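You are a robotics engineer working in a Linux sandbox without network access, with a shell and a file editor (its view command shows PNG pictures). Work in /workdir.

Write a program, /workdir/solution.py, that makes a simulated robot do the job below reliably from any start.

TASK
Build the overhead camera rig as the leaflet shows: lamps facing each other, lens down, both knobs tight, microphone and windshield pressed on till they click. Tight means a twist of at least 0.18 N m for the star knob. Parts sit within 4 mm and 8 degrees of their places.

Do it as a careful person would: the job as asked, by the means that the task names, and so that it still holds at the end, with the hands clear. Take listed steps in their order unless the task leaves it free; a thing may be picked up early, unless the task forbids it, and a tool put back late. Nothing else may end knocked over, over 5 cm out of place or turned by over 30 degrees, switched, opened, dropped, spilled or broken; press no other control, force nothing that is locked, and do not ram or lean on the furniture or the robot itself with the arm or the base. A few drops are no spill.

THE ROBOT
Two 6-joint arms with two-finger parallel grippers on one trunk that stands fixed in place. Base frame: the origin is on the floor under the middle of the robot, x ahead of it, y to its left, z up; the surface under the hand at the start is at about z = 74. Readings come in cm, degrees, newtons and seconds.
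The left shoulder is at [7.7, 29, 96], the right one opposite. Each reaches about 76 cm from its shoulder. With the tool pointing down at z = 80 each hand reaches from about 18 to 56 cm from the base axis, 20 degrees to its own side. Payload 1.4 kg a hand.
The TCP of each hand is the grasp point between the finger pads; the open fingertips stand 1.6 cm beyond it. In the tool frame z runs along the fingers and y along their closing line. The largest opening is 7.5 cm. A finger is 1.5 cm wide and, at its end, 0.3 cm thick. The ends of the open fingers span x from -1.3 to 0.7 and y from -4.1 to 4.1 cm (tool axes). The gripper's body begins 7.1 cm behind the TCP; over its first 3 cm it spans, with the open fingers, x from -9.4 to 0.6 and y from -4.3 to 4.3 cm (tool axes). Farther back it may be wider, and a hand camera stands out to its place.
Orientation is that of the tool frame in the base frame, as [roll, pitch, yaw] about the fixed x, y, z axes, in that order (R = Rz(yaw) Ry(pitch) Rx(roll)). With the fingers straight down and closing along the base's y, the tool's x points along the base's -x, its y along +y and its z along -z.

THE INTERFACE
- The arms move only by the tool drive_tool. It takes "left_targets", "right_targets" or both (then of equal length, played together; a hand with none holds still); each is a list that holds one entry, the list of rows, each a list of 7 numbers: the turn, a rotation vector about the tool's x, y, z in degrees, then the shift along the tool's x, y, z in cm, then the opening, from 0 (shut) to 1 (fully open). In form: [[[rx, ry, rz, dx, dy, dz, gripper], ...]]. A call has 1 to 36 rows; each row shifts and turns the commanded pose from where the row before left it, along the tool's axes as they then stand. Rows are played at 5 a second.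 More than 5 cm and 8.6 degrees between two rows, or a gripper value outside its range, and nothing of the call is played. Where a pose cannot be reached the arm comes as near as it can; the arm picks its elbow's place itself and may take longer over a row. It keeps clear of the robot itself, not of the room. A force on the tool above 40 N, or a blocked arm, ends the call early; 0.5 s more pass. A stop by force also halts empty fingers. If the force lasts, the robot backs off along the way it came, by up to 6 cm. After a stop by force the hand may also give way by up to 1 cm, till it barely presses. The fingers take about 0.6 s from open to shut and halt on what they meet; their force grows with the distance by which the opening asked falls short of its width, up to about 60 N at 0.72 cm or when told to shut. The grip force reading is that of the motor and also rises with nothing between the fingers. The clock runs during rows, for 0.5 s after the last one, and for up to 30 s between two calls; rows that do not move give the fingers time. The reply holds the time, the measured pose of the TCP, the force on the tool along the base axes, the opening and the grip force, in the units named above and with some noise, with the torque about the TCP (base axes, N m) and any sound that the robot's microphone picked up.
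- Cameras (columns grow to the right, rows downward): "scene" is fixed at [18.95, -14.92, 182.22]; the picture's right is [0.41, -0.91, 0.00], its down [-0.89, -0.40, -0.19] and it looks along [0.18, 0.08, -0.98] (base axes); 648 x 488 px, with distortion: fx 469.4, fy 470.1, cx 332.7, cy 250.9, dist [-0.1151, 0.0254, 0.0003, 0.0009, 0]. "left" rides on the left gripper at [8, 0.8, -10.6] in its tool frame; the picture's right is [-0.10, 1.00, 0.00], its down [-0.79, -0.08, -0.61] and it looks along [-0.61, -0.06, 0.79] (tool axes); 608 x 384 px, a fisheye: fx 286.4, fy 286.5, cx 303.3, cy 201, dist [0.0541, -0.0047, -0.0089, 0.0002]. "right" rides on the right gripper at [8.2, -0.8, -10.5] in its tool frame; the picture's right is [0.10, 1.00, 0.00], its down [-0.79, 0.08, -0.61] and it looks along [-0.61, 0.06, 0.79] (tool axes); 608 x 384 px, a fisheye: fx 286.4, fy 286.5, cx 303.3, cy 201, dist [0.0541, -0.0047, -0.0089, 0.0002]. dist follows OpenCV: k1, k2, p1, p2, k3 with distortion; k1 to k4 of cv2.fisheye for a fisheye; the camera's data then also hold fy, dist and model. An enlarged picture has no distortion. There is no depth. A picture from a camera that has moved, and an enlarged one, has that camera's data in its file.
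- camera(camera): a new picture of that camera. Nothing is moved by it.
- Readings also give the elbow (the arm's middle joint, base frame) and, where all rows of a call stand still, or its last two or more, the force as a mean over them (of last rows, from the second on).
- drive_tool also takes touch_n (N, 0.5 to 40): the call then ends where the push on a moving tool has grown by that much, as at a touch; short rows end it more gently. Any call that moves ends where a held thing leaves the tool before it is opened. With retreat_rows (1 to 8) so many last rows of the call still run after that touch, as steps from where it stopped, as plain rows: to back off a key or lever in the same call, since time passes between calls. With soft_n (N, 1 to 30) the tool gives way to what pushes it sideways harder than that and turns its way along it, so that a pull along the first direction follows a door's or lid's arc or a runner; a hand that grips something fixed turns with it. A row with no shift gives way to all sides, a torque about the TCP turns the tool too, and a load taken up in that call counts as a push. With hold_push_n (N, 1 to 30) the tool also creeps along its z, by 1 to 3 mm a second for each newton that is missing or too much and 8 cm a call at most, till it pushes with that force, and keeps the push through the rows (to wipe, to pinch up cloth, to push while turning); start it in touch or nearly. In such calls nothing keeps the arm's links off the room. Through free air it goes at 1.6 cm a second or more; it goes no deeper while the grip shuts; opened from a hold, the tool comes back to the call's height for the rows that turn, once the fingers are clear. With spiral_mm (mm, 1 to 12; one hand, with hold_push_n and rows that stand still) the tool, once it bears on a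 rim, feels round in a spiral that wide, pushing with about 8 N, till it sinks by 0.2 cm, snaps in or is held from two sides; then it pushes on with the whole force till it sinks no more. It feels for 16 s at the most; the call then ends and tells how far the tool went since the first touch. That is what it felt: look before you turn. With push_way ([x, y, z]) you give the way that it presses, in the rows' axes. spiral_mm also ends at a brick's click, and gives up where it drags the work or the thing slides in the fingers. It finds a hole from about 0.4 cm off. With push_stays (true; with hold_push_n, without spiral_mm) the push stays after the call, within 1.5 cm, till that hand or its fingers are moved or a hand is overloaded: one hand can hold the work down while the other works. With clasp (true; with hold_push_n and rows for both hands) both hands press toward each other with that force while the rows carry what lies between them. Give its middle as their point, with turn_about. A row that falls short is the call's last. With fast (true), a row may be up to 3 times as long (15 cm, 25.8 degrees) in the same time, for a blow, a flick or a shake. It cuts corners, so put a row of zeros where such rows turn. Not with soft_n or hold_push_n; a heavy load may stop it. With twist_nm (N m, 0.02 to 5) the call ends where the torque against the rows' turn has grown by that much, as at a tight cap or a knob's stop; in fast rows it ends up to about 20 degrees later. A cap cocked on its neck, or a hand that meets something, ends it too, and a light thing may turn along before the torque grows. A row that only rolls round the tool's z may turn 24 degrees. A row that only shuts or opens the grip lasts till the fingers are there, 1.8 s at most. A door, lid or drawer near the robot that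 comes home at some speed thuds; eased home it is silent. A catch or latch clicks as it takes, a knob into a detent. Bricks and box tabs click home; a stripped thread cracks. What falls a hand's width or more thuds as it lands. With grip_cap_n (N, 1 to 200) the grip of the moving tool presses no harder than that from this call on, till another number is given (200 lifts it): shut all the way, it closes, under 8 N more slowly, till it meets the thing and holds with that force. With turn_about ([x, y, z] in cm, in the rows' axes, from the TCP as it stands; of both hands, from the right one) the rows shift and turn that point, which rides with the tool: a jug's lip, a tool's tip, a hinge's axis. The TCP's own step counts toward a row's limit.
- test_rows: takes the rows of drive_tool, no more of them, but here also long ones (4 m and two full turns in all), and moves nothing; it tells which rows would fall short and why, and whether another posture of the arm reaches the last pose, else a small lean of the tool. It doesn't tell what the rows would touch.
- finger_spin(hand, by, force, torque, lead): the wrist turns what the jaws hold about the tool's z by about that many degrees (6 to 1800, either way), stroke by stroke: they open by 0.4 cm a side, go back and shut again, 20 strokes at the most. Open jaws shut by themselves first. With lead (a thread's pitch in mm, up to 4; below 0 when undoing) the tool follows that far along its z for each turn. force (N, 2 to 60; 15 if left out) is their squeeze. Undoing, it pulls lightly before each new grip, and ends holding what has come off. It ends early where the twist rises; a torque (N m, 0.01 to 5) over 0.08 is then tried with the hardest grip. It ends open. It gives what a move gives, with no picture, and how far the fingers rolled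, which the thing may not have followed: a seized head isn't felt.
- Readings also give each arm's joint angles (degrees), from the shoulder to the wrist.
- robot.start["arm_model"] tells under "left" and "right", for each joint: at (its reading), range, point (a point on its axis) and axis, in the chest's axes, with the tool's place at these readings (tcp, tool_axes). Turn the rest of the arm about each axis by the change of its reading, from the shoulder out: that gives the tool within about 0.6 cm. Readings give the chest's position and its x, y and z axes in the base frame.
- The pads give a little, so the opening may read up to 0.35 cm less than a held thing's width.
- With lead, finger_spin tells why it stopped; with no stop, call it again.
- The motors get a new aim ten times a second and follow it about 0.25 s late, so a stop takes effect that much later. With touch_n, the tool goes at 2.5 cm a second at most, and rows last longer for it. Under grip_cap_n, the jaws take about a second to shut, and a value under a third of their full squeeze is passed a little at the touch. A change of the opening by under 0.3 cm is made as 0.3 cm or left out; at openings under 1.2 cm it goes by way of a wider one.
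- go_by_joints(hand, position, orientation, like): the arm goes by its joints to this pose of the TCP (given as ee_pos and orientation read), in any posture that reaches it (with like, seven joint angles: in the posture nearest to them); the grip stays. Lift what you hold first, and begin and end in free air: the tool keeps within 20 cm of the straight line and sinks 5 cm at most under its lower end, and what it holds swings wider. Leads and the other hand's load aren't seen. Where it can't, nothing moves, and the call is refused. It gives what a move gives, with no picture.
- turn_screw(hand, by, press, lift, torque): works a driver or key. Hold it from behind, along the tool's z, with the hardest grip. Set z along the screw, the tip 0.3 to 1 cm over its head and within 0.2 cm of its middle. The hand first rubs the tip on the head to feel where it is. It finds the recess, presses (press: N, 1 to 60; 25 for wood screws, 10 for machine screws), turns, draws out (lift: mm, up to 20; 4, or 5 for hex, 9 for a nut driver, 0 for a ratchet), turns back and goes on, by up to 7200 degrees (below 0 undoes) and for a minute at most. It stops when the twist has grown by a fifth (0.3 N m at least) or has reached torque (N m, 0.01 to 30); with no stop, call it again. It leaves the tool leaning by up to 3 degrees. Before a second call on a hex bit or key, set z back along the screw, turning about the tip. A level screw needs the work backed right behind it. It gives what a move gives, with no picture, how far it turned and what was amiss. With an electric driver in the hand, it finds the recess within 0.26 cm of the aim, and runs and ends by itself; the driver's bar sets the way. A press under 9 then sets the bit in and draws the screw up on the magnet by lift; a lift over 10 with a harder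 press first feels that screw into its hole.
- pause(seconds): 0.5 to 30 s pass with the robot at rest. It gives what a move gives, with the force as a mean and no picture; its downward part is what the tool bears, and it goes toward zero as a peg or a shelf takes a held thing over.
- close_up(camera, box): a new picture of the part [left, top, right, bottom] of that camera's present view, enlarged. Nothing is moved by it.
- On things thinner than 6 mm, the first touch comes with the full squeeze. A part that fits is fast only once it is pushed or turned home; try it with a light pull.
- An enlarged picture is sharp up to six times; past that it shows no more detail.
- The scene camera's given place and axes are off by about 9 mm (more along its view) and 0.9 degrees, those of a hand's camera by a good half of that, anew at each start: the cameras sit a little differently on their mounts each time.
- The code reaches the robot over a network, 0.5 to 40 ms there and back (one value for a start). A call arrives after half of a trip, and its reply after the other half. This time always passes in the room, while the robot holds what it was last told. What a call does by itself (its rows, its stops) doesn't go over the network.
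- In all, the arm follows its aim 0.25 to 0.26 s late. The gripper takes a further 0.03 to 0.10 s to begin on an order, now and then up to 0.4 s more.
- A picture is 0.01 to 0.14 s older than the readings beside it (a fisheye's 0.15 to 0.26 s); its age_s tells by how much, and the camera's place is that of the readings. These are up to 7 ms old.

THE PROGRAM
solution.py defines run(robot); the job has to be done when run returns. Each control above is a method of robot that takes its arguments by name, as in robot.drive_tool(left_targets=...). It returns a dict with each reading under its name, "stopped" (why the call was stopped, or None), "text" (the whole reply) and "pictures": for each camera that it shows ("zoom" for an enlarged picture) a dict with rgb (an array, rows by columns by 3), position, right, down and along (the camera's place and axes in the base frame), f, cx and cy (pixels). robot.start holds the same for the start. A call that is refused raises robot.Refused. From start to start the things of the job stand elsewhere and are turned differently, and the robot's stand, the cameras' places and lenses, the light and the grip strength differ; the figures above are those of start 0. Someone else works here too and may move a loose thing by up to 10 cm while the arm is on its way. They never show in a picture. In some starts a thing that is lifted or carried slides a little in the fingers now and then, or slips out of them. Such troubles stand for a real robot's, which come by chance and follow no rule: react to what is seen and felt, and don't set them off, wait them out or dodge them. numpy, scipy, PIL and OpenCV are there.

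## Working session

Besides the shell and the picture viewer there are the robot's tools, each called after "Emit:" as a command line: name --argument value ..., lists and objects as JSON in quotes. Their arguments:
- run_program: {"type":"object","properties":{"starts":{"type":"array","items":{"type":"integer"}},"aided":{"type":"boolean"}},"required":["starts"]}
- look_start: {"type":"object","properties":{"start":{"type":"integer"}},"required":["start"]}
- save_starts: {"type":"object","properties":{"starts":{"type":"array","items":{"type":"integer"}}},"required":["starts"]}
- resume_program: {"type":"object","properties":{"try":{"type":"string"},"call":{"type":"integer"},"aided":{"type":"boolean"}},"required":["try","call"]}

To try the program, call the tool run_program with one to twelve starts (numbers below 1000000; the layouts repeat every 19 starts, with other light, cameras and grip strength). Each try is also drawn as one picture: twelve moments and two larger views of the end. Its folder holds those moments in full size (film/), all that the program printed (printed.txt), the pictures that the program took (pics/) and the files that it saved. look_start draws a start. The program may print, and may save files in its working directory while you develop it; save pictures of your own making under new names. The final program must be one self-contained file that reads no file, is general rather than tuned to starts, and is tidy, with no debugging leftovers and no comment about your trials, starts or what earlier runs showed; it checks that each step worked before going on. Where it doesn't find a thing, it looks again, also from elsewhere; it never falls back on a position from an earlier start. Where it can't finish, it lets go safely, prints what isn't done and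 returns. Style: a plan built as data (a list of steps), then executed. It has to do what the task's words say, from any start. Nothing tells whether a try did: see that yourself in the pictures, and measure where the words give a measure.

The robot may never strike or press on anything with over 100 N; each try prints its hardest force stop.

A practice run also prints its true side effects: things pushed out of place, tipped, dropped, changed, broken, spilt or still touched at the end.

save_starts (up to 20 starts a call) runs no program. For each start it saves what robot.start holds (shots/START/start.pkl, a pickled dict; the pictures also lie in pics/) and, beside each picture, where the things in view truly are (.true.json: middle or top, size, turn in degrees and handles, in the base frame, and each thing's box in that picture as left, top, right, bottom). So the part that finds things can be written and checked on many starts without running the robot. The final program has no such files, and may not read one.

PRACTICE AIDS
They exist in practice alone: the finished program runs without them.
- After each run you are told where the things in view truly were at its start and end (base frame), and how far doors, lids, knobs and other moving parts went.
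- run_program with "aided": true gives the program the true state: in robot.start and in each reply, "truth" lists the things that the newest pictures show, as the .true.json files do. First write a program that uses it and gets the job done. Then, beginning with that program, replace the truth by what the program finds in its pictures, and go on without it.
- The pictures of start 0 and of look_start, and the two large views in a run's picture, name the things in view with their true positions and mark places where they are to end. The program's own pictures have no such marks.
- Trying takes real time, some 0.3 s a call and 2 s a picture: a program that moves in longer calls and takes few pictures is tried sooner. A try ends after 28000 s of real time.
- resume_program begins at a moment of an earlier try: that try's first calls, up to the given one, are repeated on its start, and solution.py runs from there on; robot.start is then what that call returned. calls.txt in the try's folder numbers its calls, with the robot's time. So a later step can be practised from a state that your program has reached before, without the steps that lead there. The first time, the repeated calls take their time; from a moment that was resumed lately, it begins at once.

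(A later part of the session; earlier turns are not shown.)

Emit:
run_program --starts '[22,26,43]'

```text
start 22: the program ran to its end; ended at 679 s after 753 calls; force stops 0; side effects: rig bar is still touched; picture: runs/014_start22/film.png
truly, at the start (base frame, cm): square post middle [60.2, 26.3, 83.0], turned -111.0 degrees; video lamp middle [40.0, 25.1, 78.0], turned -140.0 degrees; orange filter middle [56.5, -29.3, 77.5], turned -72.0 degrees; square post middle [57.9, 20.2, 83.0], turned -111.0 degrees; video lamp middle [35.8, -33.3, 78.0], turned 31.0 degrees; blue filter middle [54.5, -23.0, 77.5], turned -72.0 degrees; cross bar middle [30.7, -3.3, 74.5], turned -88.0 degrees; camera cradle middle [38.9, -25.7, 75.2], turned -169.0 degrees; little camera middle [54.9, 36.0, 75.9], turned 44.0 degrees; star knob middle [30.2, 28.4, 75.0], turned -80.0 degrees; star knob middle [47.1, 26.9, 75.0], turned -112.0 degrees; microphone middle [59.5, -10.8, 75.1], turned 148.0 degrees; windshield middle [56.5, -39.6, 75.5], turned -92.0 degrees; rig base middle [46.5, -1.0, 76.7], turned -90.0 degrees; filter block middle [55.7, -26.1, 75.1], turned -72.0 degrees; post block middle [59.1, 23.2, 75.4], turned -111.0 degrees
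truly, at the end (base frame, cm): square post middle [48.3, 12.0, 84.0], turned -90.0 degrees; video lamp middle [40.9, 11.0, 79.6], turned 0.0 degrees; orange filter middle [40.9, 10.2, 83.0], turned 1.0 degrees; square post middle [48.3, -14.0, 84.0], turned -180.0 degrees; video lamp middle [40.9, -13.0, 79.6], turned -179.0 degrees; blue filter middle [40.9, -12.2, 82.6], turned 1.0 degrees; cross bar middle [47.6, -1.1, 93.3], turned -90.0 degrees; camera cradle middle [38.9, -25.7, 75.2], turned -169.0 degrees; little camera middle [54.9, 36.0, 75.9], turned 44.0 degrees; star knob middle [30.2, 28.4, 75.0], turned -80.0 degrees; star knob middle [47.1, 26.9, 75.0], turned -112.0 degrees; microphone middle [53.1, -8.0, 78.6], turned 143.0 degrees; windshield middle [53.1, -8.0, 81.3], turned -108.0 degrees; rig base middle [46.5, -1.0, 76.7], turned -90.0 degrees; leaflet middle [75.9, 6.4, 87.3], turned -92.0 degrees; post block middle [58.6, 23.4, 75.4], turned -112.0 degrees

start 26: the program ran to its end; ended at 824 s after 1014 calls; force stops 0; side effects: rig post r is still touched; picture: runs/014_start26/film.png
truly, at the start (base frame, cm): square post middle [51.3, 17.9, 83.0], turned -99.0 degrees; video lamp middle [39.0, 20.7, 78.0], turned -152.0 degrees; orange filter middle [50.0, -38.9, 77.5], turned -90.0 degrees; square post middle [50.3, 11.4, 83.0], turned -99.0 degrees; video lamp middle [59.1, -14.4, 78.0], turned -99.0 degrees; blue filter middle [49.9, -32.3, 77.5], turned -90.0 degrees; cross bar middle [25.5, -9.8, 74.5], turned -100.0 degrees; camera cradle middle [25.1, -34.8, 75.2], turned 122.0 degrees; little camera middle [27.7, 29.0, 75.9], turned -168.0 degrees; star knob middle [50.2, 26.4, 75.0], turned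 -58.0 degrees; star knob middle [59.8, 3.6, 75.0], turned -135.0 degrees; microphone middle [33.9, -34.0, 75.1], turned -167.0 degrees; windshield middle [35.7, -43.3, 75.5], turned 105.0 degrees; rig base middle [41.5, -11.0, 76.7], turned -90.0 degrees; post block middle [50.8, 14.6, 75.4], turned -99.0 degrees; filter block middle [50.1, -35.6, 75.1], turned -90.0 degrees
truly, at the end (base frame, cm): square post middle [51.2, 17.7, 83.0], turned -100.0 degrees; video lamp middle [35.9, 1.0, 79.6], turned 1.0 degrees; orange filter middle [35.9, 0.2, 82.6], turned 1.0 degrees; square post middle [43.4, -23.8, 88.7], turned -90.0 degrees; video lamp middle [59.1, -14.4, 78.0], turned -99.0 degrees; blue filter middle [49.9, -32.3, 77.5], turned -90.0 degrees; cross bar middle [25.5, -9.8, 74.5], turned -100.0 degrees; camera cradle middle [25.1, -34.8, 75.2], turned 122.0 degrees; little camera middle [27.7, 29.0, 75.9], turned -168.0 degrees; star knob middle [50.2, 26.4, 75.0], turned -58.0 degrees; star knob middle [59.8, 3.6, 75.0], turned -135.0 degrees; microphone middle [48.1, -18.0, 78.6], turned 131.0 degrees; windshield middle [48.1, -18.0, 81.3], turned 127.0 degrees; rig base middle [41.5, -11.0, 76.7], turned -90.0 degrees; filter block middle [50.1, -35.6, 75.1], turned -90.0 degrees; post block middle [50.6, 14.5, 75.4], turned -100.0 degrees

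start 43: the program ran to its end; ended at 513 s after 604 calls; force stops 0; side effects: none; picture: runs/014_start43/film.png
truly, at the start (base frame, cm): square post middle [45.6, 36.6, 83.0], turned -72.0 degrees; video lamp middle [35.3, 37.8, 78.0], turned 88.0 degrees; orange filter middle [49.1, -26.3, 77.5], turned -119.0 degrees; square post middle [47.6, 30.4, 83.0], turned -72.0 degrees; video lamp middle [47.6, -34.4, 78.0], turned -146.0 degrees; blue filter middle [52.3, -20.6, 77.5], turned -119.0 degrees; cross bar middle [25.9, -7.6, 74.5], turned -86.0 degrees; camera cradle middle [27.4, -34.0, 75.2], turned 123.0 degrees; little camera middle [32.3, 27.7, 75.9], turned -84.0 degrees; star knob middle [32.7, 51.6, 75.0], turned -44.0 degrees; star knob middle [54.8, -7.2, 75.0], turned 73.0 degrees; microphone middle [60.7, -1.6, 75.1], turned -88.0 degrees; windshield middle [54.3, -13.2, 75.5], turned -10.0 degrees; filter block middle [50.8, -23.5, 75.1], turned -119.0 degrees; post block middle [46.6, 33.5, 75.4], turned -72.0 degrees; rig base middle [41.5, 4.0, 76.7], turned -90.0 degrees
truly, at the end (base frame, cm): square post middle [43.3, 17.0, 84.0], turned -90.0 degrees; video lamp middle [35.9, 16.0, 79.6], turned 0.0 degrees; orange filter middle [35.9, 15.2, 82.6], turned -180.0 degrees; square post middle [43.3, -9.0, 84.0], turned -180.0 degrees; video lamp middle [35.9, -8.0, 79.6], turned -180.0 degrees; blue filter middle [35.9, -7.2, 82.6], turned 180.0 degrees; cross bar middle [43.4, 4.0, 91.1], turned -90.0 degrees; camera cradle middle [27.4, -34.0, 75.2], turned 123.0 degrees; little camera middle [32.3, 27.7, 75.9], turned -84.0 degrees; star knob middle [32.7, 51.6, 75.0], turned -44.0 degrees; star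 knob middle [54.8, -7.2, 75.0], turned 73.0 degrees; microphone middle [60.7, -1.6, 75.1], turned -88.0 degrees; windshield middle [54.3, -13.2, 75.5], turned -10.0 degrees; rig base middle [41.5, 4.0, 76.7], turned -90.0 degrees; filter block middle [50.7, -23.5, 75.1], turned -118.0 degrees; leaflet middle [74.0, -5.4, 87.3], turned -91.0 degrees
```

```bash
cd /workdir; W=220 dev/lg 014_start43 | head -220
```

```text
[59 42s] left 9 [ 0.66  0.18  0.38 -0.32 -0.53 -0.31  0.87  0.25 -0.28  0.09 -0.05  1.5   0.    0.08  0.09  0.26  0.71 -0.   -0.06  0.12 -0.06 -0.31  0.55 -0.27] [0.56 0.18 0.1  0.23 0.2  0.13]
[59 42s] right 8 [-0.65 -0.18  0.22  0.11 -0.37 -0.37 -1.04 -0.23 -0.02 -0.48 -1.15  0.29  0.    0.07  0.07  0.22  0.38  0.    0.17  0.02  0.83  0.38  0.01 -0.23] [0.34 0.26 0.22 0.17 0.32 0.18]
[59 42s] rig [41.29  3.25] -1.16
[59 42s] post block [47.06 32.67] 0.43
[59 42s] filter block [ 50.06 -24.54] 0.36
[59 42s] cradle [ 26.53 -34.5 ] 0.41
[59 42s] windshield [ 54.99 -14.66] 0.57
[59 42s] cross bar [25.61 -8.08] 0.69
[59 42s] lamp [35.98 37.14] 0.41
[59 42s] lamp [ 46.74 -35.41] 0.41
[59 42s] camera [32.79 27.18] 0.62
[59 42s] microphone [49.66 58.05] 0.2
[59 42s] star knob [54.32 -8.22] 0.55
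[59 42s] star knob [33.58 51.05] 0.32
[59 42s] blue filter [ 51.7 -21.7] 0.6
[59 42s] orange filter [ 48.5  -27.36] 0.7
[59 42s] post [46.12 35.85] 0.79
[59 42s] post [48.15 29.54] 0.69
[59 42s] == microphone
[59 42s]    lookout left 363 1.14 1.0 24.2
[61 68s]    locate left 0.0 [ 0.  0. -0. -0. -0.  0.]
[62 68s]    measure microphone [0.19 0.  ] moved [-0.01  0.28  0.09 -1.46  0.02 -0.18] left [-0.04  0.02  0.01 -0.05 -0.01 -0.02]
[62 68s] MISHAP the microphone is no longer where it was
[62 68s] == windshield
[63 71s]    lookout right 398 1.19 1.0 23.58
[65 74s]    locate right 0.88 [-0.09 -0.   -0.14  0.2   0.21 -0.04]
[66 74s]    measure windshield [0.89 0.75] moved [  0.01   0.07   3.12 177.23   0.02   0.32] right [ 0.09 -0.07 -0.24  0.31 -0.26  0.22]
[66 74s] == right lamp
[66 74s]    lookout right 319 1.37 1.0 20.46
[68 76s]    locate right 0.89 [-0.14  0.   -0.05 -0.2   0.15  0.08]
[69 76s]    measure lamp [0.9  0.82] moved [ 0.13  0.16 -0.    0.22  0.2   1.34] right [ 0.09 -0.01 -0.13  0.32 -0.39 -0.03]
[69 76s]    leg right 2.36 width 1.9 lean 0.33 0.0 hold [-0.   -0.35  8.4 ] via None
[72 80s]    locate right 0.87 [ 0.02 -0.06 -0.04 -0.25  0.3   0.21]
[73 80s]    measure lamp [0.91 0.84] moved [-0.07 -0.02 -0.    0.14  0.18  0.12] right [ 0.05 -0.01 -0.06  0.18 -0.24 -0.04]
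[75 84s]    shut 1.8 for 1.9
[76 85s]    best pose 0.41
[77 88s]    lookout left 386 0.99 1.0 33.86
[79 91s]    locate left 0.86 [ 0.23  0.17 -0.25  0.15  0.08 -0.22]
[81 91s]    locate right 0.79 [-0.03  0.05 -0.04 -0.09 -0.24 -0.05]
[82 91s]    measure lamp [0.84 0.9 ] moved [-0.05 -0.01  0.11  0.3  -0.12  0.45] left [ 0.02  0.07  0.18  0.14 -0.01  0.26] right [ 0.02 -0.07 -0.03 -0.02  0.13  0.02]
[90 97s]    measure lamp [0.84 0.88] moved [-0.01 -0.    0.01 -0.02  0.06 -0.18] left [ 0.02  0.    0.02  0.03 -0.06  0.07] right [-0.02 -0.06  0.06 -0.04 -0.12  0.13]
[90 97s]    line up 1.1 [ 0.02 -0.08 -0.1  -0.11 -0.09 -0.04]
[98 102s]    measure lamp [0.82 0.86] moved [ 0.   -0.   -0.01 -0.   -0.01  0.01] left [ 0.01  0.01 -0.   -0.   -0.04 -0.01] right [ 0.01  0.12  0.01  0.1  -0.25 -0.22]
[98 102s]    line up 0.7 [-0.1   0.1  -0.13  0.09  0.15 -0.2 ]
[106 107s]    measure lamp [0.82 0.88] moved [ 0.   -0.   -0.01 -0.03  0.03  0.01] left [-0.   -0.02 -0.   -0.06 -0.02  0.04] right [ 0.02 -0.11 -0.   -0.04  0.19  0.14]
[106 107s]    line up 0.5 [ 0.09  0.05 -0.04  0.2  -0.02 -0.13]
[114 112s]    measure lamp [0.84 0.87] moved [ 0.    0.   -0.01  0.02 -0.02  0.01] left [ 0.   -0.    0.   -0.01 -0.01 -0.02] right [-0.02 -0.02 -0.02 -0.    0.02  0.06]
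[114 112s]    line up 0.5 [ 0.17  0.11  0.1   0.22 -0.31 -0.18]
[115 114s]      sink 0.0 [ 0.04  0.04  0.85  0.13 -0.22 -0.28] [ 0.5 -0.6 -0.3]
[116 115s]      sink 0.0 [ 0.08  0.02  0.33  0.23 -0.12  0.02] [-0.1  0.2  0.7]
[120 115s]    measure lamp [0.8  0.86] moved [-0.01  0.01  0.02  0.02  0.02 -0.07] left [-0.01 -0.01 -0.01 -0.02  0.02  0.04] right [ 0.06 -0.   -0.01  0.06 -0.1  -0.05]
[120 115s]    entered [ 0.03  0.01  0.35  0.19 -0.2   0.  ]
[121 116s]      sink 0.0 [ 0.03  0.07  0.05  0.1  -0.22  0.  ] [ 0.5 -0.3  1.8]
[122 118s]      sink 2.0 [ 0.09  0.03  0.06  0.04 -0.27  0.  ] [-1.7 -1.7  3.3]
[127 119s]    measure lamp [0.84 0.87] moved [-0.01  0.01 -0.01  0.08  0.08  0.08] left [-0.   -0.02  0.02 -0.03  0.01  0.03] right [ 0.   -0.02  0.02 -0.03  0.07 -0.01]
[127 119s]    sunk [ 0.04  0.02  0.02  0.1  -0.05  0.09] 0
[133 122s]    measure lamp [0.86 0.91] moved [ 0.02 -0.01 -0.02  0.08  0.28  0.2 ] left [ 0.01 -0.02  0.   -0.06 -0.03  0.  ] right [-0.04  0.04 -0.01 -0.09 -0.16  0.06]
[133 122s]    seated [ 0.06  0.01 -0.    0.18  0.22  0.3 ]
[133 122s] == left lamp
[134 126s]    lookout left 332 1.33 1.0 22.11
[136 130s]    locate left 0.0 [ 0.  0.  0.  0. -0.  0.]
[137 130s]    measure lamp [0.91 0.  ] moved [-0.24  0.02 -0.   -0.19 -0.1  -0.49] left [-0.17  0.01 -0.05  0.04 -0.5  -0.22]
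[137 130s]    leg left 2.0 width 5.0 lean 9.81 10.0 hold [-0.   -0.17  6.69] via None
[140 134s]    locate left 0.9 [-0.08  0.1  -0.2  -0.15 -0.24 -0.  ]
[141 134s]    measure lamp [0.92 0.87] moved [ 0.18 -0.05  0.01 -0.05  0.01 -0.04] left [-0.02 -0.03  0.12  0.11 -0.12  0.03]
[146 141s]    shut 4.94 for 5.0
[147 143s]    best pose 0.54
[148 147s]    lookout right 396 1.06 1.0 32.74
[150 150s]    locate left 0.94 [-0.02  0.12 -0.12  0.21  0.44 -0.09]
[152 150s]    locate right 0.87 [ 0.15  0.07 -0.25  0.21 -0.38  0.21]
[153 150s]    measure lamp [0.88 0.91] moved [ 0.1  -0.03 -0.    0.32 -0.29  0.36] left [-0.01  0.01  0.08 -0.1   0.06  0.05] right [-0.   -0.09  0.04  0.04 -0.05 -0.28]
[161 156s]    measure lamp [0.9 0.9] moved [ 0.   -0.01 -0.   -0.13 -0.02 -0.01] left [-0.01 -0.03  0.05 -0.03  0.   -0.06] right [-0.03 -0.04  0.01 -0.07  0.01 -0.12]
[161 156s]    line up 1.1 [ 0.02  0.01 -0.03 -0.18  0.19 -0.09]
[162 158s]      sink 0.0 [ 0.   -0.03  1.5  -0.06  0.21 -0.09] [ 0.  -0.3  0. ]
[163 159s]      sink 0.0 [ 0.02 -0.04  0.62 -0.05  0.23 -0.09] [ 0.2 -0.2 -0.4]
[164 160s]      sink 0.0 [-0.02 -0.    0.46 -0.05  0.33 -0.07] [-0.5 -0.1  0.6]
[168 160s]    measure lamp [0.85 0.92] moved [-0.01 -0.   -0.01 -0.13  0.11  0.15] left [-0.05  0.03 -0.01  0.06  0.12 -0.03] right [-0.09 -0.1   0.01 -0.25  0.17 -0.21]
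[168 160s]    entered [-0.05  0.03  0.47 -0.3   0.37  0.1 ]
[169 162s]      sink 0.0 [-0.06 -0.08  0.04 -0.13  0.16  0.17] [0.5 0.2 0.9]
[170 163s]      sink 2.0 [-0.08 -0.01  0.08  0.03  0.16 -0.15] [ 1.  -0.6  3.7]
[175 164s]    measure lamp [0.91 0.88] moved [-0.01  0.02 -0.06 -0.48  0.13  0.25] left [-0.   -0.01 -0.08  0.25  0.21 -0.23] right [ 0.   -0.05 -0.07 -0.1   0.02 -0.04]
[175 164s]    sunk [ 0.05  0.    0.1  -0.72 -0.13  0.29] 0
[181 167s]    measure lamp [0.88 0.8 ] moved [ 0.    0.02 -0.    0.05 -0.33 -0.03] left [-0.09  0.01 -0.09  0.06  0.05 -0.05] right [-0.01 -0.   -0.02  0.02  0.07  0.  ]
[181 167s]    seated [ 0.05  0.02  0.09 -0.67 -0.46  0.26]
[181 167s] == blue filter
[182 170s]    lookout right 385 1.4 1.0 21.52
[184 173s]    locate right 0.71 [-0.05 -0.02 -0.06  0.11 -0.04 -0.09]
[185 173s]    measure blue filter [0.79 0.8  0.5 ] moved [ 0.13 -0.11 -0.03 -0.69 -0.47  0.39] right [ 0.01  0.1  -0.33  0.12  0.14 -0.02]
[185 173s]    leg right 2.88 width 0.3 lean 5.63 5.0 hold [-0.03  0.    5.9 ] via None
[188 177s]    locate right 0.82 [ 0.    0.03  0.12 -0.45  0.12  0.34]
[189 177s]    measure blue filter [0.78 0.81 0.76] moved [-0.08  0.2  -0.01  1.13  0.04  0.31] right [ 0.06 -0.06 -0.15  0.33 -0.11 -0.13]
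[194 185s]    shut 0.22 for 0.3
[195 187s]    best pose 1.24
[196 189s]    lookout left 374 1.11 1.0 29.76
[198 192s]    locate left 0.91 [-0.01 -0.02 -0.05  0.11 -0.62 -0.22]
[200 192s]    locate right 0.86 [-0.02  0.02  0.01 -0.03 -0.16  0.03]
[201 192s]    measure blue filter [0.8  0.86 0.96] moved [ 0.07 -0.02  0.02  0.1  -0.17  0.57] left [-0.04  0.07 -0.06  0.14  0.21  0.2 ] right [ 0.05 -0.09  0.   -0.09  0.   -0.01]
[209 198s]    measure blue filter [0.82 0.9  0.95] moved [-0.01  0.   -0.01  0.02 -0.12  0.07] left [ 0.01 -0.02  0.02 -0.02 -0.01  0.01] right [ 0.02  0.05 -0.01  0.07 -0.   -0.14]
[209 198s]    line up 1.1 [ 0.01  0.15 -0.04  0.16 -0.05 -0.11]
[217 203s]    measure blue filter [0.79 0.88 0.95] moved [ 0.02  0.   -0.02  0.1  -0.02 -0.16] left [-0.01  0.01  0.01  0.02  0.01  0.01] right [-0.03 -0.01 -0.05  0.04  0.03  0.08]
[217 203s]    line up 0.7 [-0.11  0.06  0.01  0.17 -0.09 -0.2 ]
[225 208s]    measure blue filter [0.78 0.89 0.95] moved [ 0.   -0.   -0.01 -0.05 -0.02 -0.01] left [-0.01 -0.   -0.   -0.    0.03 -0.  ] right [ 0.03  0.04  0.    0.06 -0.01 -0.03]
[225 208s]    line up 0.5 [-0.02  0.14 -0.08  0.09 -0.06  0.14]
[233 213s]    measure blue filter [0.79 0.9  0.95] moved [-0.02  0.    0.02 -0.02  0.04  0.22] left [ 0.02 -0.   -0.01 -0.01 -0.02 -0.01] right [ 0.01  0.01  0.01 -0.05  0.08  0.07]
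[233 213s]    line up 0.5 [ 0.    0.02 -0.08  0.04 -0.03  0.25]
[234 215s]      sink 0.0 [-0.09 -0.09  3.57  0.06 -0.05  0.15] [0.9 0.8 1.3]
[235 216s]      sink 0.0 [ 0.04 -0.07  3.2   0.16 -0.26 -0.04] [-2.5 -2.6 -0.4]
[236 217s]      sink 0.0 [ 0.04 -0.05  3.2   0.16 -0.26  0.06] [-1.3 -0.5  1.7]
[237 218s]      sink 2.0 [ 0.02 -0.06  3.12 -0.01 -0.19 -0.26] [0.2 0.  1.6]
[242 219s]    measure blue filter [0.8  0.85 0.95] moved [-0.03  0.03  0.03  0.23  0.    0.44] left [ 0.02  0.05  0.03  0.12 -0.08  0.03] right [ 0.02  0.05  0.01 -0.08 -0.01 -0.09]
[242 219s]    entered [-0.03  0.    3.1   0.18  0.04  0.26]
[243 221s]      sink 0.0 [-0.02  0.1   2.67  0.31 -0.31  0.07] [0.5 0.2 2.8]
[244 222s]      sink 0.0 [ 0.02  0.05  2.42  0.32 -0.43 -0.03] [0.  0.5 2.4]
[245 223s]      sink 0.0 [ 0.01  0.08  2.21  0.42 -0.43 -0.02] [-1.4 -0.1  3. ]
[246 224s]      sink 0.0 [ 0.03  0.05  2.07  0.43 -0.44 -0.01] [-0.5 -1.4  2.9]
[247 226s]      sink 2.0 [ 0.03  0.    1.97  0.24 -0.31 -0.03] [-1.9 -1.   0.1]
[248 227s]      sink 5.0 [ 0.01  0.02  1.28  0.09  0.08 -0.05] [-0.2 -0.8  2.5]
[249 228s]      sink 5.0 [ 0.03  0.05  0.69  0.    0.16 -0.06] [-0.4  0.4  3. ]
[250 229s]      sink 5.0 [ 0.02  0.07  0.13  0.09 -0.04 -0.05] [-1.1  0.3  3.1]
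[251 230s]      sink 5.0 [ 0.07  0.04  0.12  0.13 -0.1  -0.05] [0.6 1.1 7.6]
[252 231s]      sink 9 [ 0.08  0.13  0.18  0.26 -0.21  0.05] [-0.3  0.2 10.1]
[257 232s]    measure blue filter [0.64 0.87 0.92] moved [ 0.04 -0.04 -0.03 -0.37 -0.2  -0.38] left [ 0.   -0.01 -0.01 -0.01  0.03 -0.  ] right [ 0.01 -0.02  0.01 -0.03 -0.09 -0.  ]
[257 232s]    sunk [ 0.01 -0.04  0.02  0.06 -0.27 -0.64] 0
[263 236s]    measure blue filter [0.8  0.84 0.88] moved [-0.04  0.04 -0.07  0.29  0.44  0.07] left [-0.01  0.02 -0.    0.06  0.02  0.01] right [-0.03 -0.09  0.01  0.06 -0.1   0.07]
[263 236s]    seated [-0.03  0.01 -0.05  0.36  0.16 -0.57]
[263 236s] == orange filter
[264 240s]    lookout right 369 1.4 1.0 20.22
[266 242s]    locate right 0.0 [ 0.  0.  0.  0. -0.  0.]
[267 242s]    measure orange filter [0.86 0.82 0.  ] moved [ 0.01  0.04  0.02 -0.54 -0.91  0.43] right [-0.1  -0.04 -0.22  0.1   0.3  -0.06]
[267 242s]    leg right 3.96 width 0.3 lean 34.98 35.0 hold [-0.23  0.    5.9 ] via None
[270 248s]    locate right 0.81 [-0.13  0.04 -0.08 -0.17  0.08 -0.24]
[271 248s]    measure orange filter [0.85 0.82 0.78] moved [-0.14  0.   -0.03  0.68  0.07  0.56] right [ 0.02  0.02 -0.02  0.1  -0.05 -0.05]
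[275 254s]    shut 0.23 for 0.3
[276 256s]    best pose 1.78
[277 261s]    lookout left 14 1.1 1.0 31.41
[279 263s]    locate left 0.93 [ 0.23  0.07 -0.54 -0.17 -0.17  0.26]
[281 263s]    locate right 0.93 [ 0.19  0.04 -0.16  0.   -0.45 -0.08]
[282 263s]    measure orange filter [0.83 0.85 0.89] moved [ 0.37 -0.03  0.   -0.06 -3.05  0.58] left [-0.26 -0.1   0.32  0.11  0.37 -0.09] right [-0.12 -0.02  0.09  0.06  0.35  0.04]
[290 268s]    measure orange filter [0.84 0.87 0.91] moved [ 0.09 -0.01 -0.07  0.1   0.02 -0.78] left [-0.06  0.07  0.05  0.1   0.11 -0.01] right [ 0.1   0.08 -0.08 -0.16  0.05 -0.16]
[290 268s]    line up 1.1 [ 0.01  0.37  0.78  1.15 -0.33 -0.45]
[298 274s]    measure orange filter [0.72 0.89 0.93] moved [ 0.02 -0.03 -0.04  0.02  0.31 -0.92] left [ 0.    0.04  0.06  0.08 -0.05  0.04] right [ 0.03 -0.    0.    0.08  0.03 -0.03]
[298 274s]    line up 0.7 [-0.09 -0.15 -0.21 -0.1   0.9  -1.  ]
[306 279s]    measure orange filter [0.82 0.92 0.94] moved [ 0.01  0.03 -0.   -0.05 -0.15  0.88] left [ 0.01  0.05  0.02  0.07 -0.04  0.04] right [-0.08 -0.07  0.03  0.01 -0.12  0.12]
[306 279s]    line up 0.5 [ 0.08  0.15  0.22  0.21 -0.    1.04]
[314 284s]    measure orange filter [0.85 0.89 0.94] moved [-0.01  0.01 -0.01 -0.05  0.2   0.3 ] left [-0.01  0.01  0.03  0.01  0.07 -0.07] right [-0.01  0.01  0.04  0.06  0.06  0.04]
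[314 284s]    line up 0.5 [-0.15 -0.1  -0.23 -0.33  0.58  0.49]
[315 286s]      sink 0.0 [-0.02  0.02  3.16  0.08  0.09  0.06] [1.8 3.2 1.3]
[316 287s]      sink 0.0 [ 0.02  0.01  3.13  0.33 -0.01  0.03] [-0.1  0.4  0.4]
[320 287s]    measure orange filter [0.72 0.91 0.94] moved [ 0.   -0.   -0.05  0.19  0.12 -0.47] left [-0.01  0.03  0.03  0.07 -0.06  0.09] right [ 0.03  0.    0.   -0.04 -0.09 -0.05]
[320 287s]    entered [ 0.   -0.    3.07  0.6   0.06 -0.29]
[321 289s]      sink 0.0 [ 0.1   0.06  2.7   0.56 -0.26 -0.23] [-0.4 -0.5  3.2]
[322 290s]      sink 0.0 [ 0.05  0.07  2.23  0.57 -0.27 -0.13] [1.4 0.9 1.6]
[323 291s]      sink 0.0 [ 0.02  0.05  1.46  0.29 -0.26  0.2 ] [1.6 3.4 2.1]
[324 292s]      sink 0.0 [ 0.04  0.11  1.05  0.39 -0.26  0.26] [-1.6  0.4  1.3]
[325 293s]      sink 0.0 [ 0.01  0.09  0.6   0.4  -0.27  0.26] [0.9 0.6 1.9]
[326 295s]      sink 0.0 [ 0.03  0.12  0.48  0.47 -0.26  0.11] [3.7 7.7 2.5]
[327 296s]      sink 2.0 [-0.02  0.05  0.26  0.36 -0.2   0.2 ] [ 0.4 -0.3  1.2]
[328 297s]      sink 2.0 [-0.    0.05  0.08  0.35 -0.05  0.18] [-0.2  0.6  2.2]
[333 298s]    measure orange filter [0.62 0.92 0.9 ] moved [-0.03  0.03 -0.01  0.14  0.11  0.3 ] left [ 0.02 -0.01 -0.02 -0.03  0.   -0.05] right [ 0.02  0.04 -0.01  0.03 -0.01  0.01]
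[333 298s]    sunk [-0.01  0.03  0.01  0.36 -0.14  0.43] 0
[339 301s]    measure orange filter [0.8  0.93 0.92] moved [ 0.03 -0.02  0.   -0.4  -0.56  0.32] left [-0.02  0.02  0.03  0.07 -0.03  0.1 ] right [-0.04 -0.07  0.05  0.09 -0.01 -0.03]
[339 301s]    seated [ 0.02  0.01  0.01 -0.05 -0.7   0.74]
[339 301s] == right post
[340 306s]    lookout left 282 1.02 1.0 28.88
[342 310s]    locate left 0.0 [ 0.  0.  0. -0. -0. -0.]
[343 310s]    measure post [0.91 0.9  0.  ] moved [ 0.01  0.1   0.03  0.34 -0.07  0.05] left [-0.03 -0.02 -0.04  0.23 -0.2  -0.05]
[343 310s]    leg left 2.7 width 2 lean 29.87 30.0 hold [-0.65  0.   10.35] via None
[346 313s]    locate left 0.94 [-0.09  0.04 -0.2  -0.2  -0.22 -0.12]
[347 313s]    measure post [0.9  0.9  0.86] moved [ 0.    0.05  0.04 -0.12 -0.08  0.42] left [ 0.02 -0.05  0.14  0.11 -0.03 -0.03]
[350 318s]    shut 1.94 for 2
[351 320s]    best pose 0.88
[352 324s]    lookout right 372 1.49 1.0 25.61
[354 326s]    locate left 0.92 [-0.09  0.19 -0.    0.79 -0.15  0.07]
[356 326s]    locate right 0.83 [-0.02 -0.18 -0.11 -0.05 -0.09  0.06]
[357 326s]    measure post [0.92 0.87] moved [-0.04  0.02  0.27  0.55  0.07  0.73] left [ 0.1  -0.06  0.08 -0.12 -0.29  0.16] right [ 0.01  0.01  0.07  0.02 -0.04 -0.03]
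[365 332s]    measure post [0.92 0.89] moved [-0.06 -0.    0.09  0.01  0.34  0.  ] left [-0.07 -0.15  0.09  0.02 -0.05  0.22] right [ 0.02  0.01  0.03 -0.02 -0.11 -0.04]
[365 332s]    line up 1.1 [-0.08 -0.04 -0.01  0.15  0.45  0.02]
[373 337s]    measure post [0.92 0.9 ] moved [-0.02 -0.    0.03 -0.03  0.12  0.05] left [ 0.06  0.13 -0.05 -0.1  -0.02 -0.09] right [ 0.01 -0.   -0.    0.01 -0.04 -0.01]
[373 337s]    line up 0.7 [ 0.02  0.04 -0.   -0.03  0.06  0.  ]
[374 338s]      sink 0.0 [-0.01  0.01  3.28 -0.09  0.14  0.05] [ 0.8 -1.4  0.1]
[375 339s]      sink 0.0 [ 0.   -0.01  2.63 -0.11  0.05 -0.05] [ 2.1 -1.4  0.1]
[379 339s]    measure post [0.9  0.93] moved [ 0.05 -0.01 -0.11 -0.05 -0.24  0.03] left [-0.01 -0.01  0.   -0.06  0.04 -0.03] right [ 0.    0.    0.01 -0.   -0.03 -0.02]
[379 339s]    entered [ 0.05 -0.02  2.52 -0.12 -0.15  0.04]
[380 341s]      sink 0.0 [ 0.05 -0.03  1.42 -0.04 -0.14  0.09] [ 1.8 -1.5 -0.1]
[381 342s]      sink 0.0 [ 0.03 -0.    0.65  0.05 -0.16 -0.06] [-0.4 -0.3  0. ]
[382 343s]      sink 0.0 [ 0.08  0.01  0.3   0.14 -0.27 -0.01] [-0.6  0.4  0.7]
[383 344s]      sink 0.0 [ 0.08  0.01  0.29  0.14 -0.26 -0.01] [-0.5 -0.5 -0.9]
[384 345s]      sink 2.0 [ 0.    0.01  0.17  0.16 -0.27 -0.03] [ 1.4 -0.4  3.1]
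[385 347s]      sink 5.0 [ 0.12  0.04  0.27  0.13 -0.16 -0.09] [ 1.1 -0.7  5.8]
[386 348s]      sink 9.5 [ 0.21  0.08  0.35  0.27 -0.31 -0.06] [ 4.7 -2.8 11.9]
[387 349s]      sink 10 [ 0.12  0.14  0.35  0.11 -0.25  0.03] [-1.4  1.5  9.2]
[393 352s]    measure post [0.88 0.91] moved [-0.01 -0.02  0.08 -0.08  0.47 -0.02] left [-0.01 -0.13 -0.05 -0.09 -0.36  0.09] right [ 0.04  0.01 -0.01  0.02 -0.16 -0.07]
[393 352s]    sunk [ 0.01  0.02  0.59 -0.09  0.18 -0.01] 0
[400 357s]    measure post [0.92 0.9 ] moved [-0.03 -0.01  0.04 -0.09 -0.43 -0.01] left [-0.01  0.07  0.09  0.02  0.22 -0.04] right [-0.02  0.    0.03 -0.05  0.08  0.04]
[400 357s]    line up 1.1 [-0.05  0.03 -0.03 -0.12 -0.14 -0.15]
[408 362s]    measure post [0.92 0.89] moved [ 0.   -0.01 -0.01 -0.03 -0.02  0.01] left [-0.03 -0.02 -0.    0.07  0.02  0.02] right [-0.   -0.01 -0.01  0.01  0.04  0.02]
[408 362s]    line up 0.7 [ 0.08  0.06  0.01 -0.03 -0.25 -0.09]
[416 367s]    measure post [0.92 0.91] moved [ 0.   -0.   -0.   -0.01  0.06  0.05] left [ 0.   -0.02  0.03  0.04  0.05 -0.02] right [-0.   -0.   -0.   -0.    0.02  0.01]
[416 367s]    line up 0.5 [ 0.05  0.2  -0.05  0.18 -0.05  0.11]
[424 372s]    measure post [0.92 0.9 ] moved [-0.01 -0.01  0.01 -0.03 -0.01 -0.04] left [-0.05 -0.02 -0.03 -0.01 -0.01  0.06] right [-0.    0.01  0.   -0.    0.   -0.  ]
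[424 372s]    line up 0.5 [-0.05 -0.04  0.17 -0.23  0.04  0.27]
[425 373s]      sink 0.0 [ 0.03 -0.03  3.51 -0.1   0.1   0.22] [-0.9  0.4  0. ]
[426 374s]      sink 0.0 [-0.03  0.02  2.77 -0.04  0.12  0.27] [ 0.9 -0.7  0.2]
[430 374s]    measure post [0.9  0.94] moved [ 0.02 -0.01 -0.12 -0.04 -0.03  0.04] left [ 0.    0.02 -0.01  0.06 -0.   -0.05] right [ 0.   -0.01 -0.   -0.   -0.01 -0.  ]
[430 374s]    entered [ 0.06  0.01  2.66 -0.15  0.09  0.32]
[431 376s]      sink 0.0 [ 0.01 -0.02  1.26 -0.12 -0.19 -0.03] [ 1.1  0.  -1.3]
[432 377s]      sink 0.0 [ 0.02 -0.07  0.33  0.06 -0.22 -0.03] [ 1.7 -1.3 -0.3]
[433 378s]      sink 0.0 [ 0.06 -0.08  0.18 -0.01 -0.24 -0.09] [ 1.  -0.9  0.8]
[434 380s]      sink 2.0 [ 0.07 -0.08  0.2   0.01 -0.26 -0.11] [ 1.1 -1.8  2.5]
[435 381s]      sink 5.0 [ 0.16  0.06  0.33  0.05 -0.35 -0.22] [ 5.5 -4.9  5.9]
[436 382s]      sink 9.5 [ 0.21  0.07  0.37  0.11 -0.39 -0.14] [ 1.3 -1.3 10.4]
[437 384s]      sink 10 [ 0.22  0.01  0.35  0.09 -0.52 -0.25] [-1.9  2.3  9.7]
[442 385s]    measure post [0.88 0.9 ] moved [ 0.01 -0.01  0.05 -0.05  0.12  0.01] left [ 0.07  0.1  -0.06 -0.18  0.09  0.02] right [ 0.02 -0.   -0.02  0.02 -0.1  -0.04]
[442 385s]    sunk [ 0.07  0.01  0.39  0.01 -0.09  0.06] 0
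[448 388s]    measure post [0.86 0.89] moved [-0.03 -0.02 -0.47 -0.55 -0.19 -0.01] left [-0.06 -0.12  0.12  0.22 -0.02  0.05] right [-0.04  0.01 -0.01 -0.01  0.14  0.05]
[448 388s]    seated [ 0.04 -0.01 -0.08 -0.53 -0.28  0.05]
[448 388s] == left post
[449 391s]    lookout left 318 1.1 1.0 23.58
[451 397s]    locate left 0.0 [ 0.  0.  0. -0. -0. -0.]
[452 397s]    measure post [0.91 0.95 0.  ] moved [-0.   -0.01  0.04 -0.29  0.16  1.1 ] left [-0.    0.01  0.05  0.1  -0.    0.01]
```

```bash
cd /workdir; W=170 dev/lg 014_start43 "lookout|locate" | sed -n '/== cross bar/,$p'; echo; echo ======22;  W=170 dev/lg 014_start22 "lookout|locate" | sed -n '/== cross bar/,$p'; ls -la --time-style=full-iso runs/014_start26 | sort -k7 | sed -n '3,4p;$p'
```

```text
[523 452s] == cross bar
[527 457s]    measure cross bar [0.82 0.75] moved [ 0.1   0.05  0.   -0.02 -0.01 -0.11] right [ 0.03 -0.03  0.05 -0.   -0.1  -0.11]
[527 457s]    leg left 4.0 width 5.5 lean 20.05 20.0 hold [-0.14  0.    1.86] via None
[533 466s]    measure cross bar [0.88 0.81] moved [-0.11 -0.01  0.01 -0.01  0.07 -0.11] left [ 0.02 -0.02  0.02 -0.08  0.14  0.11] right [-0.03  0.04  0.08  0.02 -0.04 -0
[538 473s]    shut 5.54 for 5.5
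[539 475s]    best pose 0.96
[546 481s]    measure cross bar [0.89 0.86 0.9  0.84] moved [-0.38 -0.07  0.12  0.13  0.58  0.52] left [-0.07 -0.02  0.22 -0.13  0.03  0.03] right [-0.04 -0.01  0.05  0.0
[555 486s]    measure cross bar [0.92 0.83 0.9  0.85] moved [-0.02 -0.    0.01 -0.18  0.   -0.01] left [ 0.    0.09  0.01 -0.05 -0.12 -0.07] right [-0.06 -0.04  0.04 -0.0
[555 486s]    line up 1.1 [ 0.26 -0.03 -0.07 -0.25 -0.5  -0.4 ]
[564 492s]    measure cross bar [0.91 0.81 0.89 0.85] moved [-0.01  0.01  0.01 -0.09  0.03 -0.01] left [-0.03 -0.04  0.04  0.11  0.07  0.08] right [-0.04  0.02  0.01  0.0
[564 492s]    line up 0.7 [-0.02 -0.16  0.03 -0.29  0.19 -0.29]
[573 496s]    measure cross bar [0.9  0.81 0.89 0.83] moved [ 0.01 -0.   -0.01  0.09 -0.03  0.  ] left [-0.04 -0.03  0.    0.17 -0.02  0.14] right [-0.03 -0.    0.   -0. 
[573 496s]    line up 0.5 [-0.09 -0.15  0.05  0.16  0.11 -0.11]
[582 502s]    measure cross bar [0.91 0.83 0.89 0.83] moved [-0.   -0.    0.01 -0.16 -0.    0.01] left [ 0.01  0.03 -0.   -0.03  0.06 -0.01] right [-0.03  0.06 -0.02  0.0
[582 502s]    line up 0.5 [ 0.04 -0.18 -0.09 -0.55 -0.21 -0.29]
[583 503s]      sink 0.0 [ 0.09  0.17  1.09  0.28 -0.24 -0.17] [-1.2  0.8 -2.8]
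[584 505s]      sink 0.0 [ 0.17  0.23  0.98  0.49 -0.37 -0.2 ] [ 1.5 -1.5 -0.8]
[589 505s]    measure cross bar [0.89 0.82 0.83 0.82] moved [ 0.01 -0.   -0.01  0.04 -0.01  0.04] left [ 0.02 -0.   -0.02  0.14  0.01 -0.07] right [-0.02 -0.01  0.01 -0.0
[589 505s]    entered [ 0.15  0.21  0.99  0.38 -0.37 -0.14]
[590 506s]      sink 0.0 [ 0.17  0.21  0.13  0.57 -0.16  0.12] [ 8.  -3.6  0.3]
[591 507s]      sink 0.0 [ 0.05  0.24  0.04  0.38 -0.26  0.16] [ 0.3 -0.4 -1.1]
[592 508s]      sink 2.0 [-0.06  0.25 -0.03  0.46  0.09  0.14] [ 0.2 -1.2  2.5]
[598 510s]    measure cross bar [0.88 0.84 0.82 0.81] moved [ 0.01 -0.01 -0.01 -0.16  0.    0.01] left [-0.03  0.01 -0.02  0.06 -0.08  0.06] right [-0.02  0.05 -0.06  0.0
[598 510s]    sunk [0.01 0.39 0.11 0.31 0.05 0.11] 0
[604 513s]    measure cross bar [0.91 0.88 0.77 0.79] moved [-0.02 -0.05 -0.18 -0.9   0.03 -0.03] left [ 0.01 -0.04 -0.03  0.1  -0.14 -0.09] right [ 0.08  0.02 -0.09  0.0
[604 513s]    seated [-0.02  0.34 -0.06 -0.59  0.08  0.08]
[604 513s] MISHAP the cross bar does not sit right

======22
[738 654s] == cross bar
[742 660s]    measure cross bar [0.81 0.87] moved [ 0.05 -0.08  0.01 -0.03  0.01 -0.05] right [ 0.08  0.01  0.02  0.03 -0.09  0.1 ]
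[742 660s]    leg left 4.18 width 5.5 lean 29.97 30.0 hold [-0.2   0.    1.84] via None
[747 668s]    measure cross bar [0.89 0.89] moved [ 0.03  0.01  0.   -0.03  0.05 -0.14] left [ 0.04 -0.01  0.02 -0.07  0.03  0.11]
[749 672s]    shut 5.52 for 5.5
[750 674s]    best pose 1.1
[753 679s] MISHAP the arm does not get there
-rw-r--r--  1 agent agent  1205246 1970-01-01 00:00:00.000000000 +0000 film.png
-rw-r--r--  1 agent agent    96564 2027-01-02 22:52:23.717028757 +0000 solution.py
drwxr-xr-x  4 agent agent     4096 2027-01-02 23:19:18.799521447 +0000 .
```

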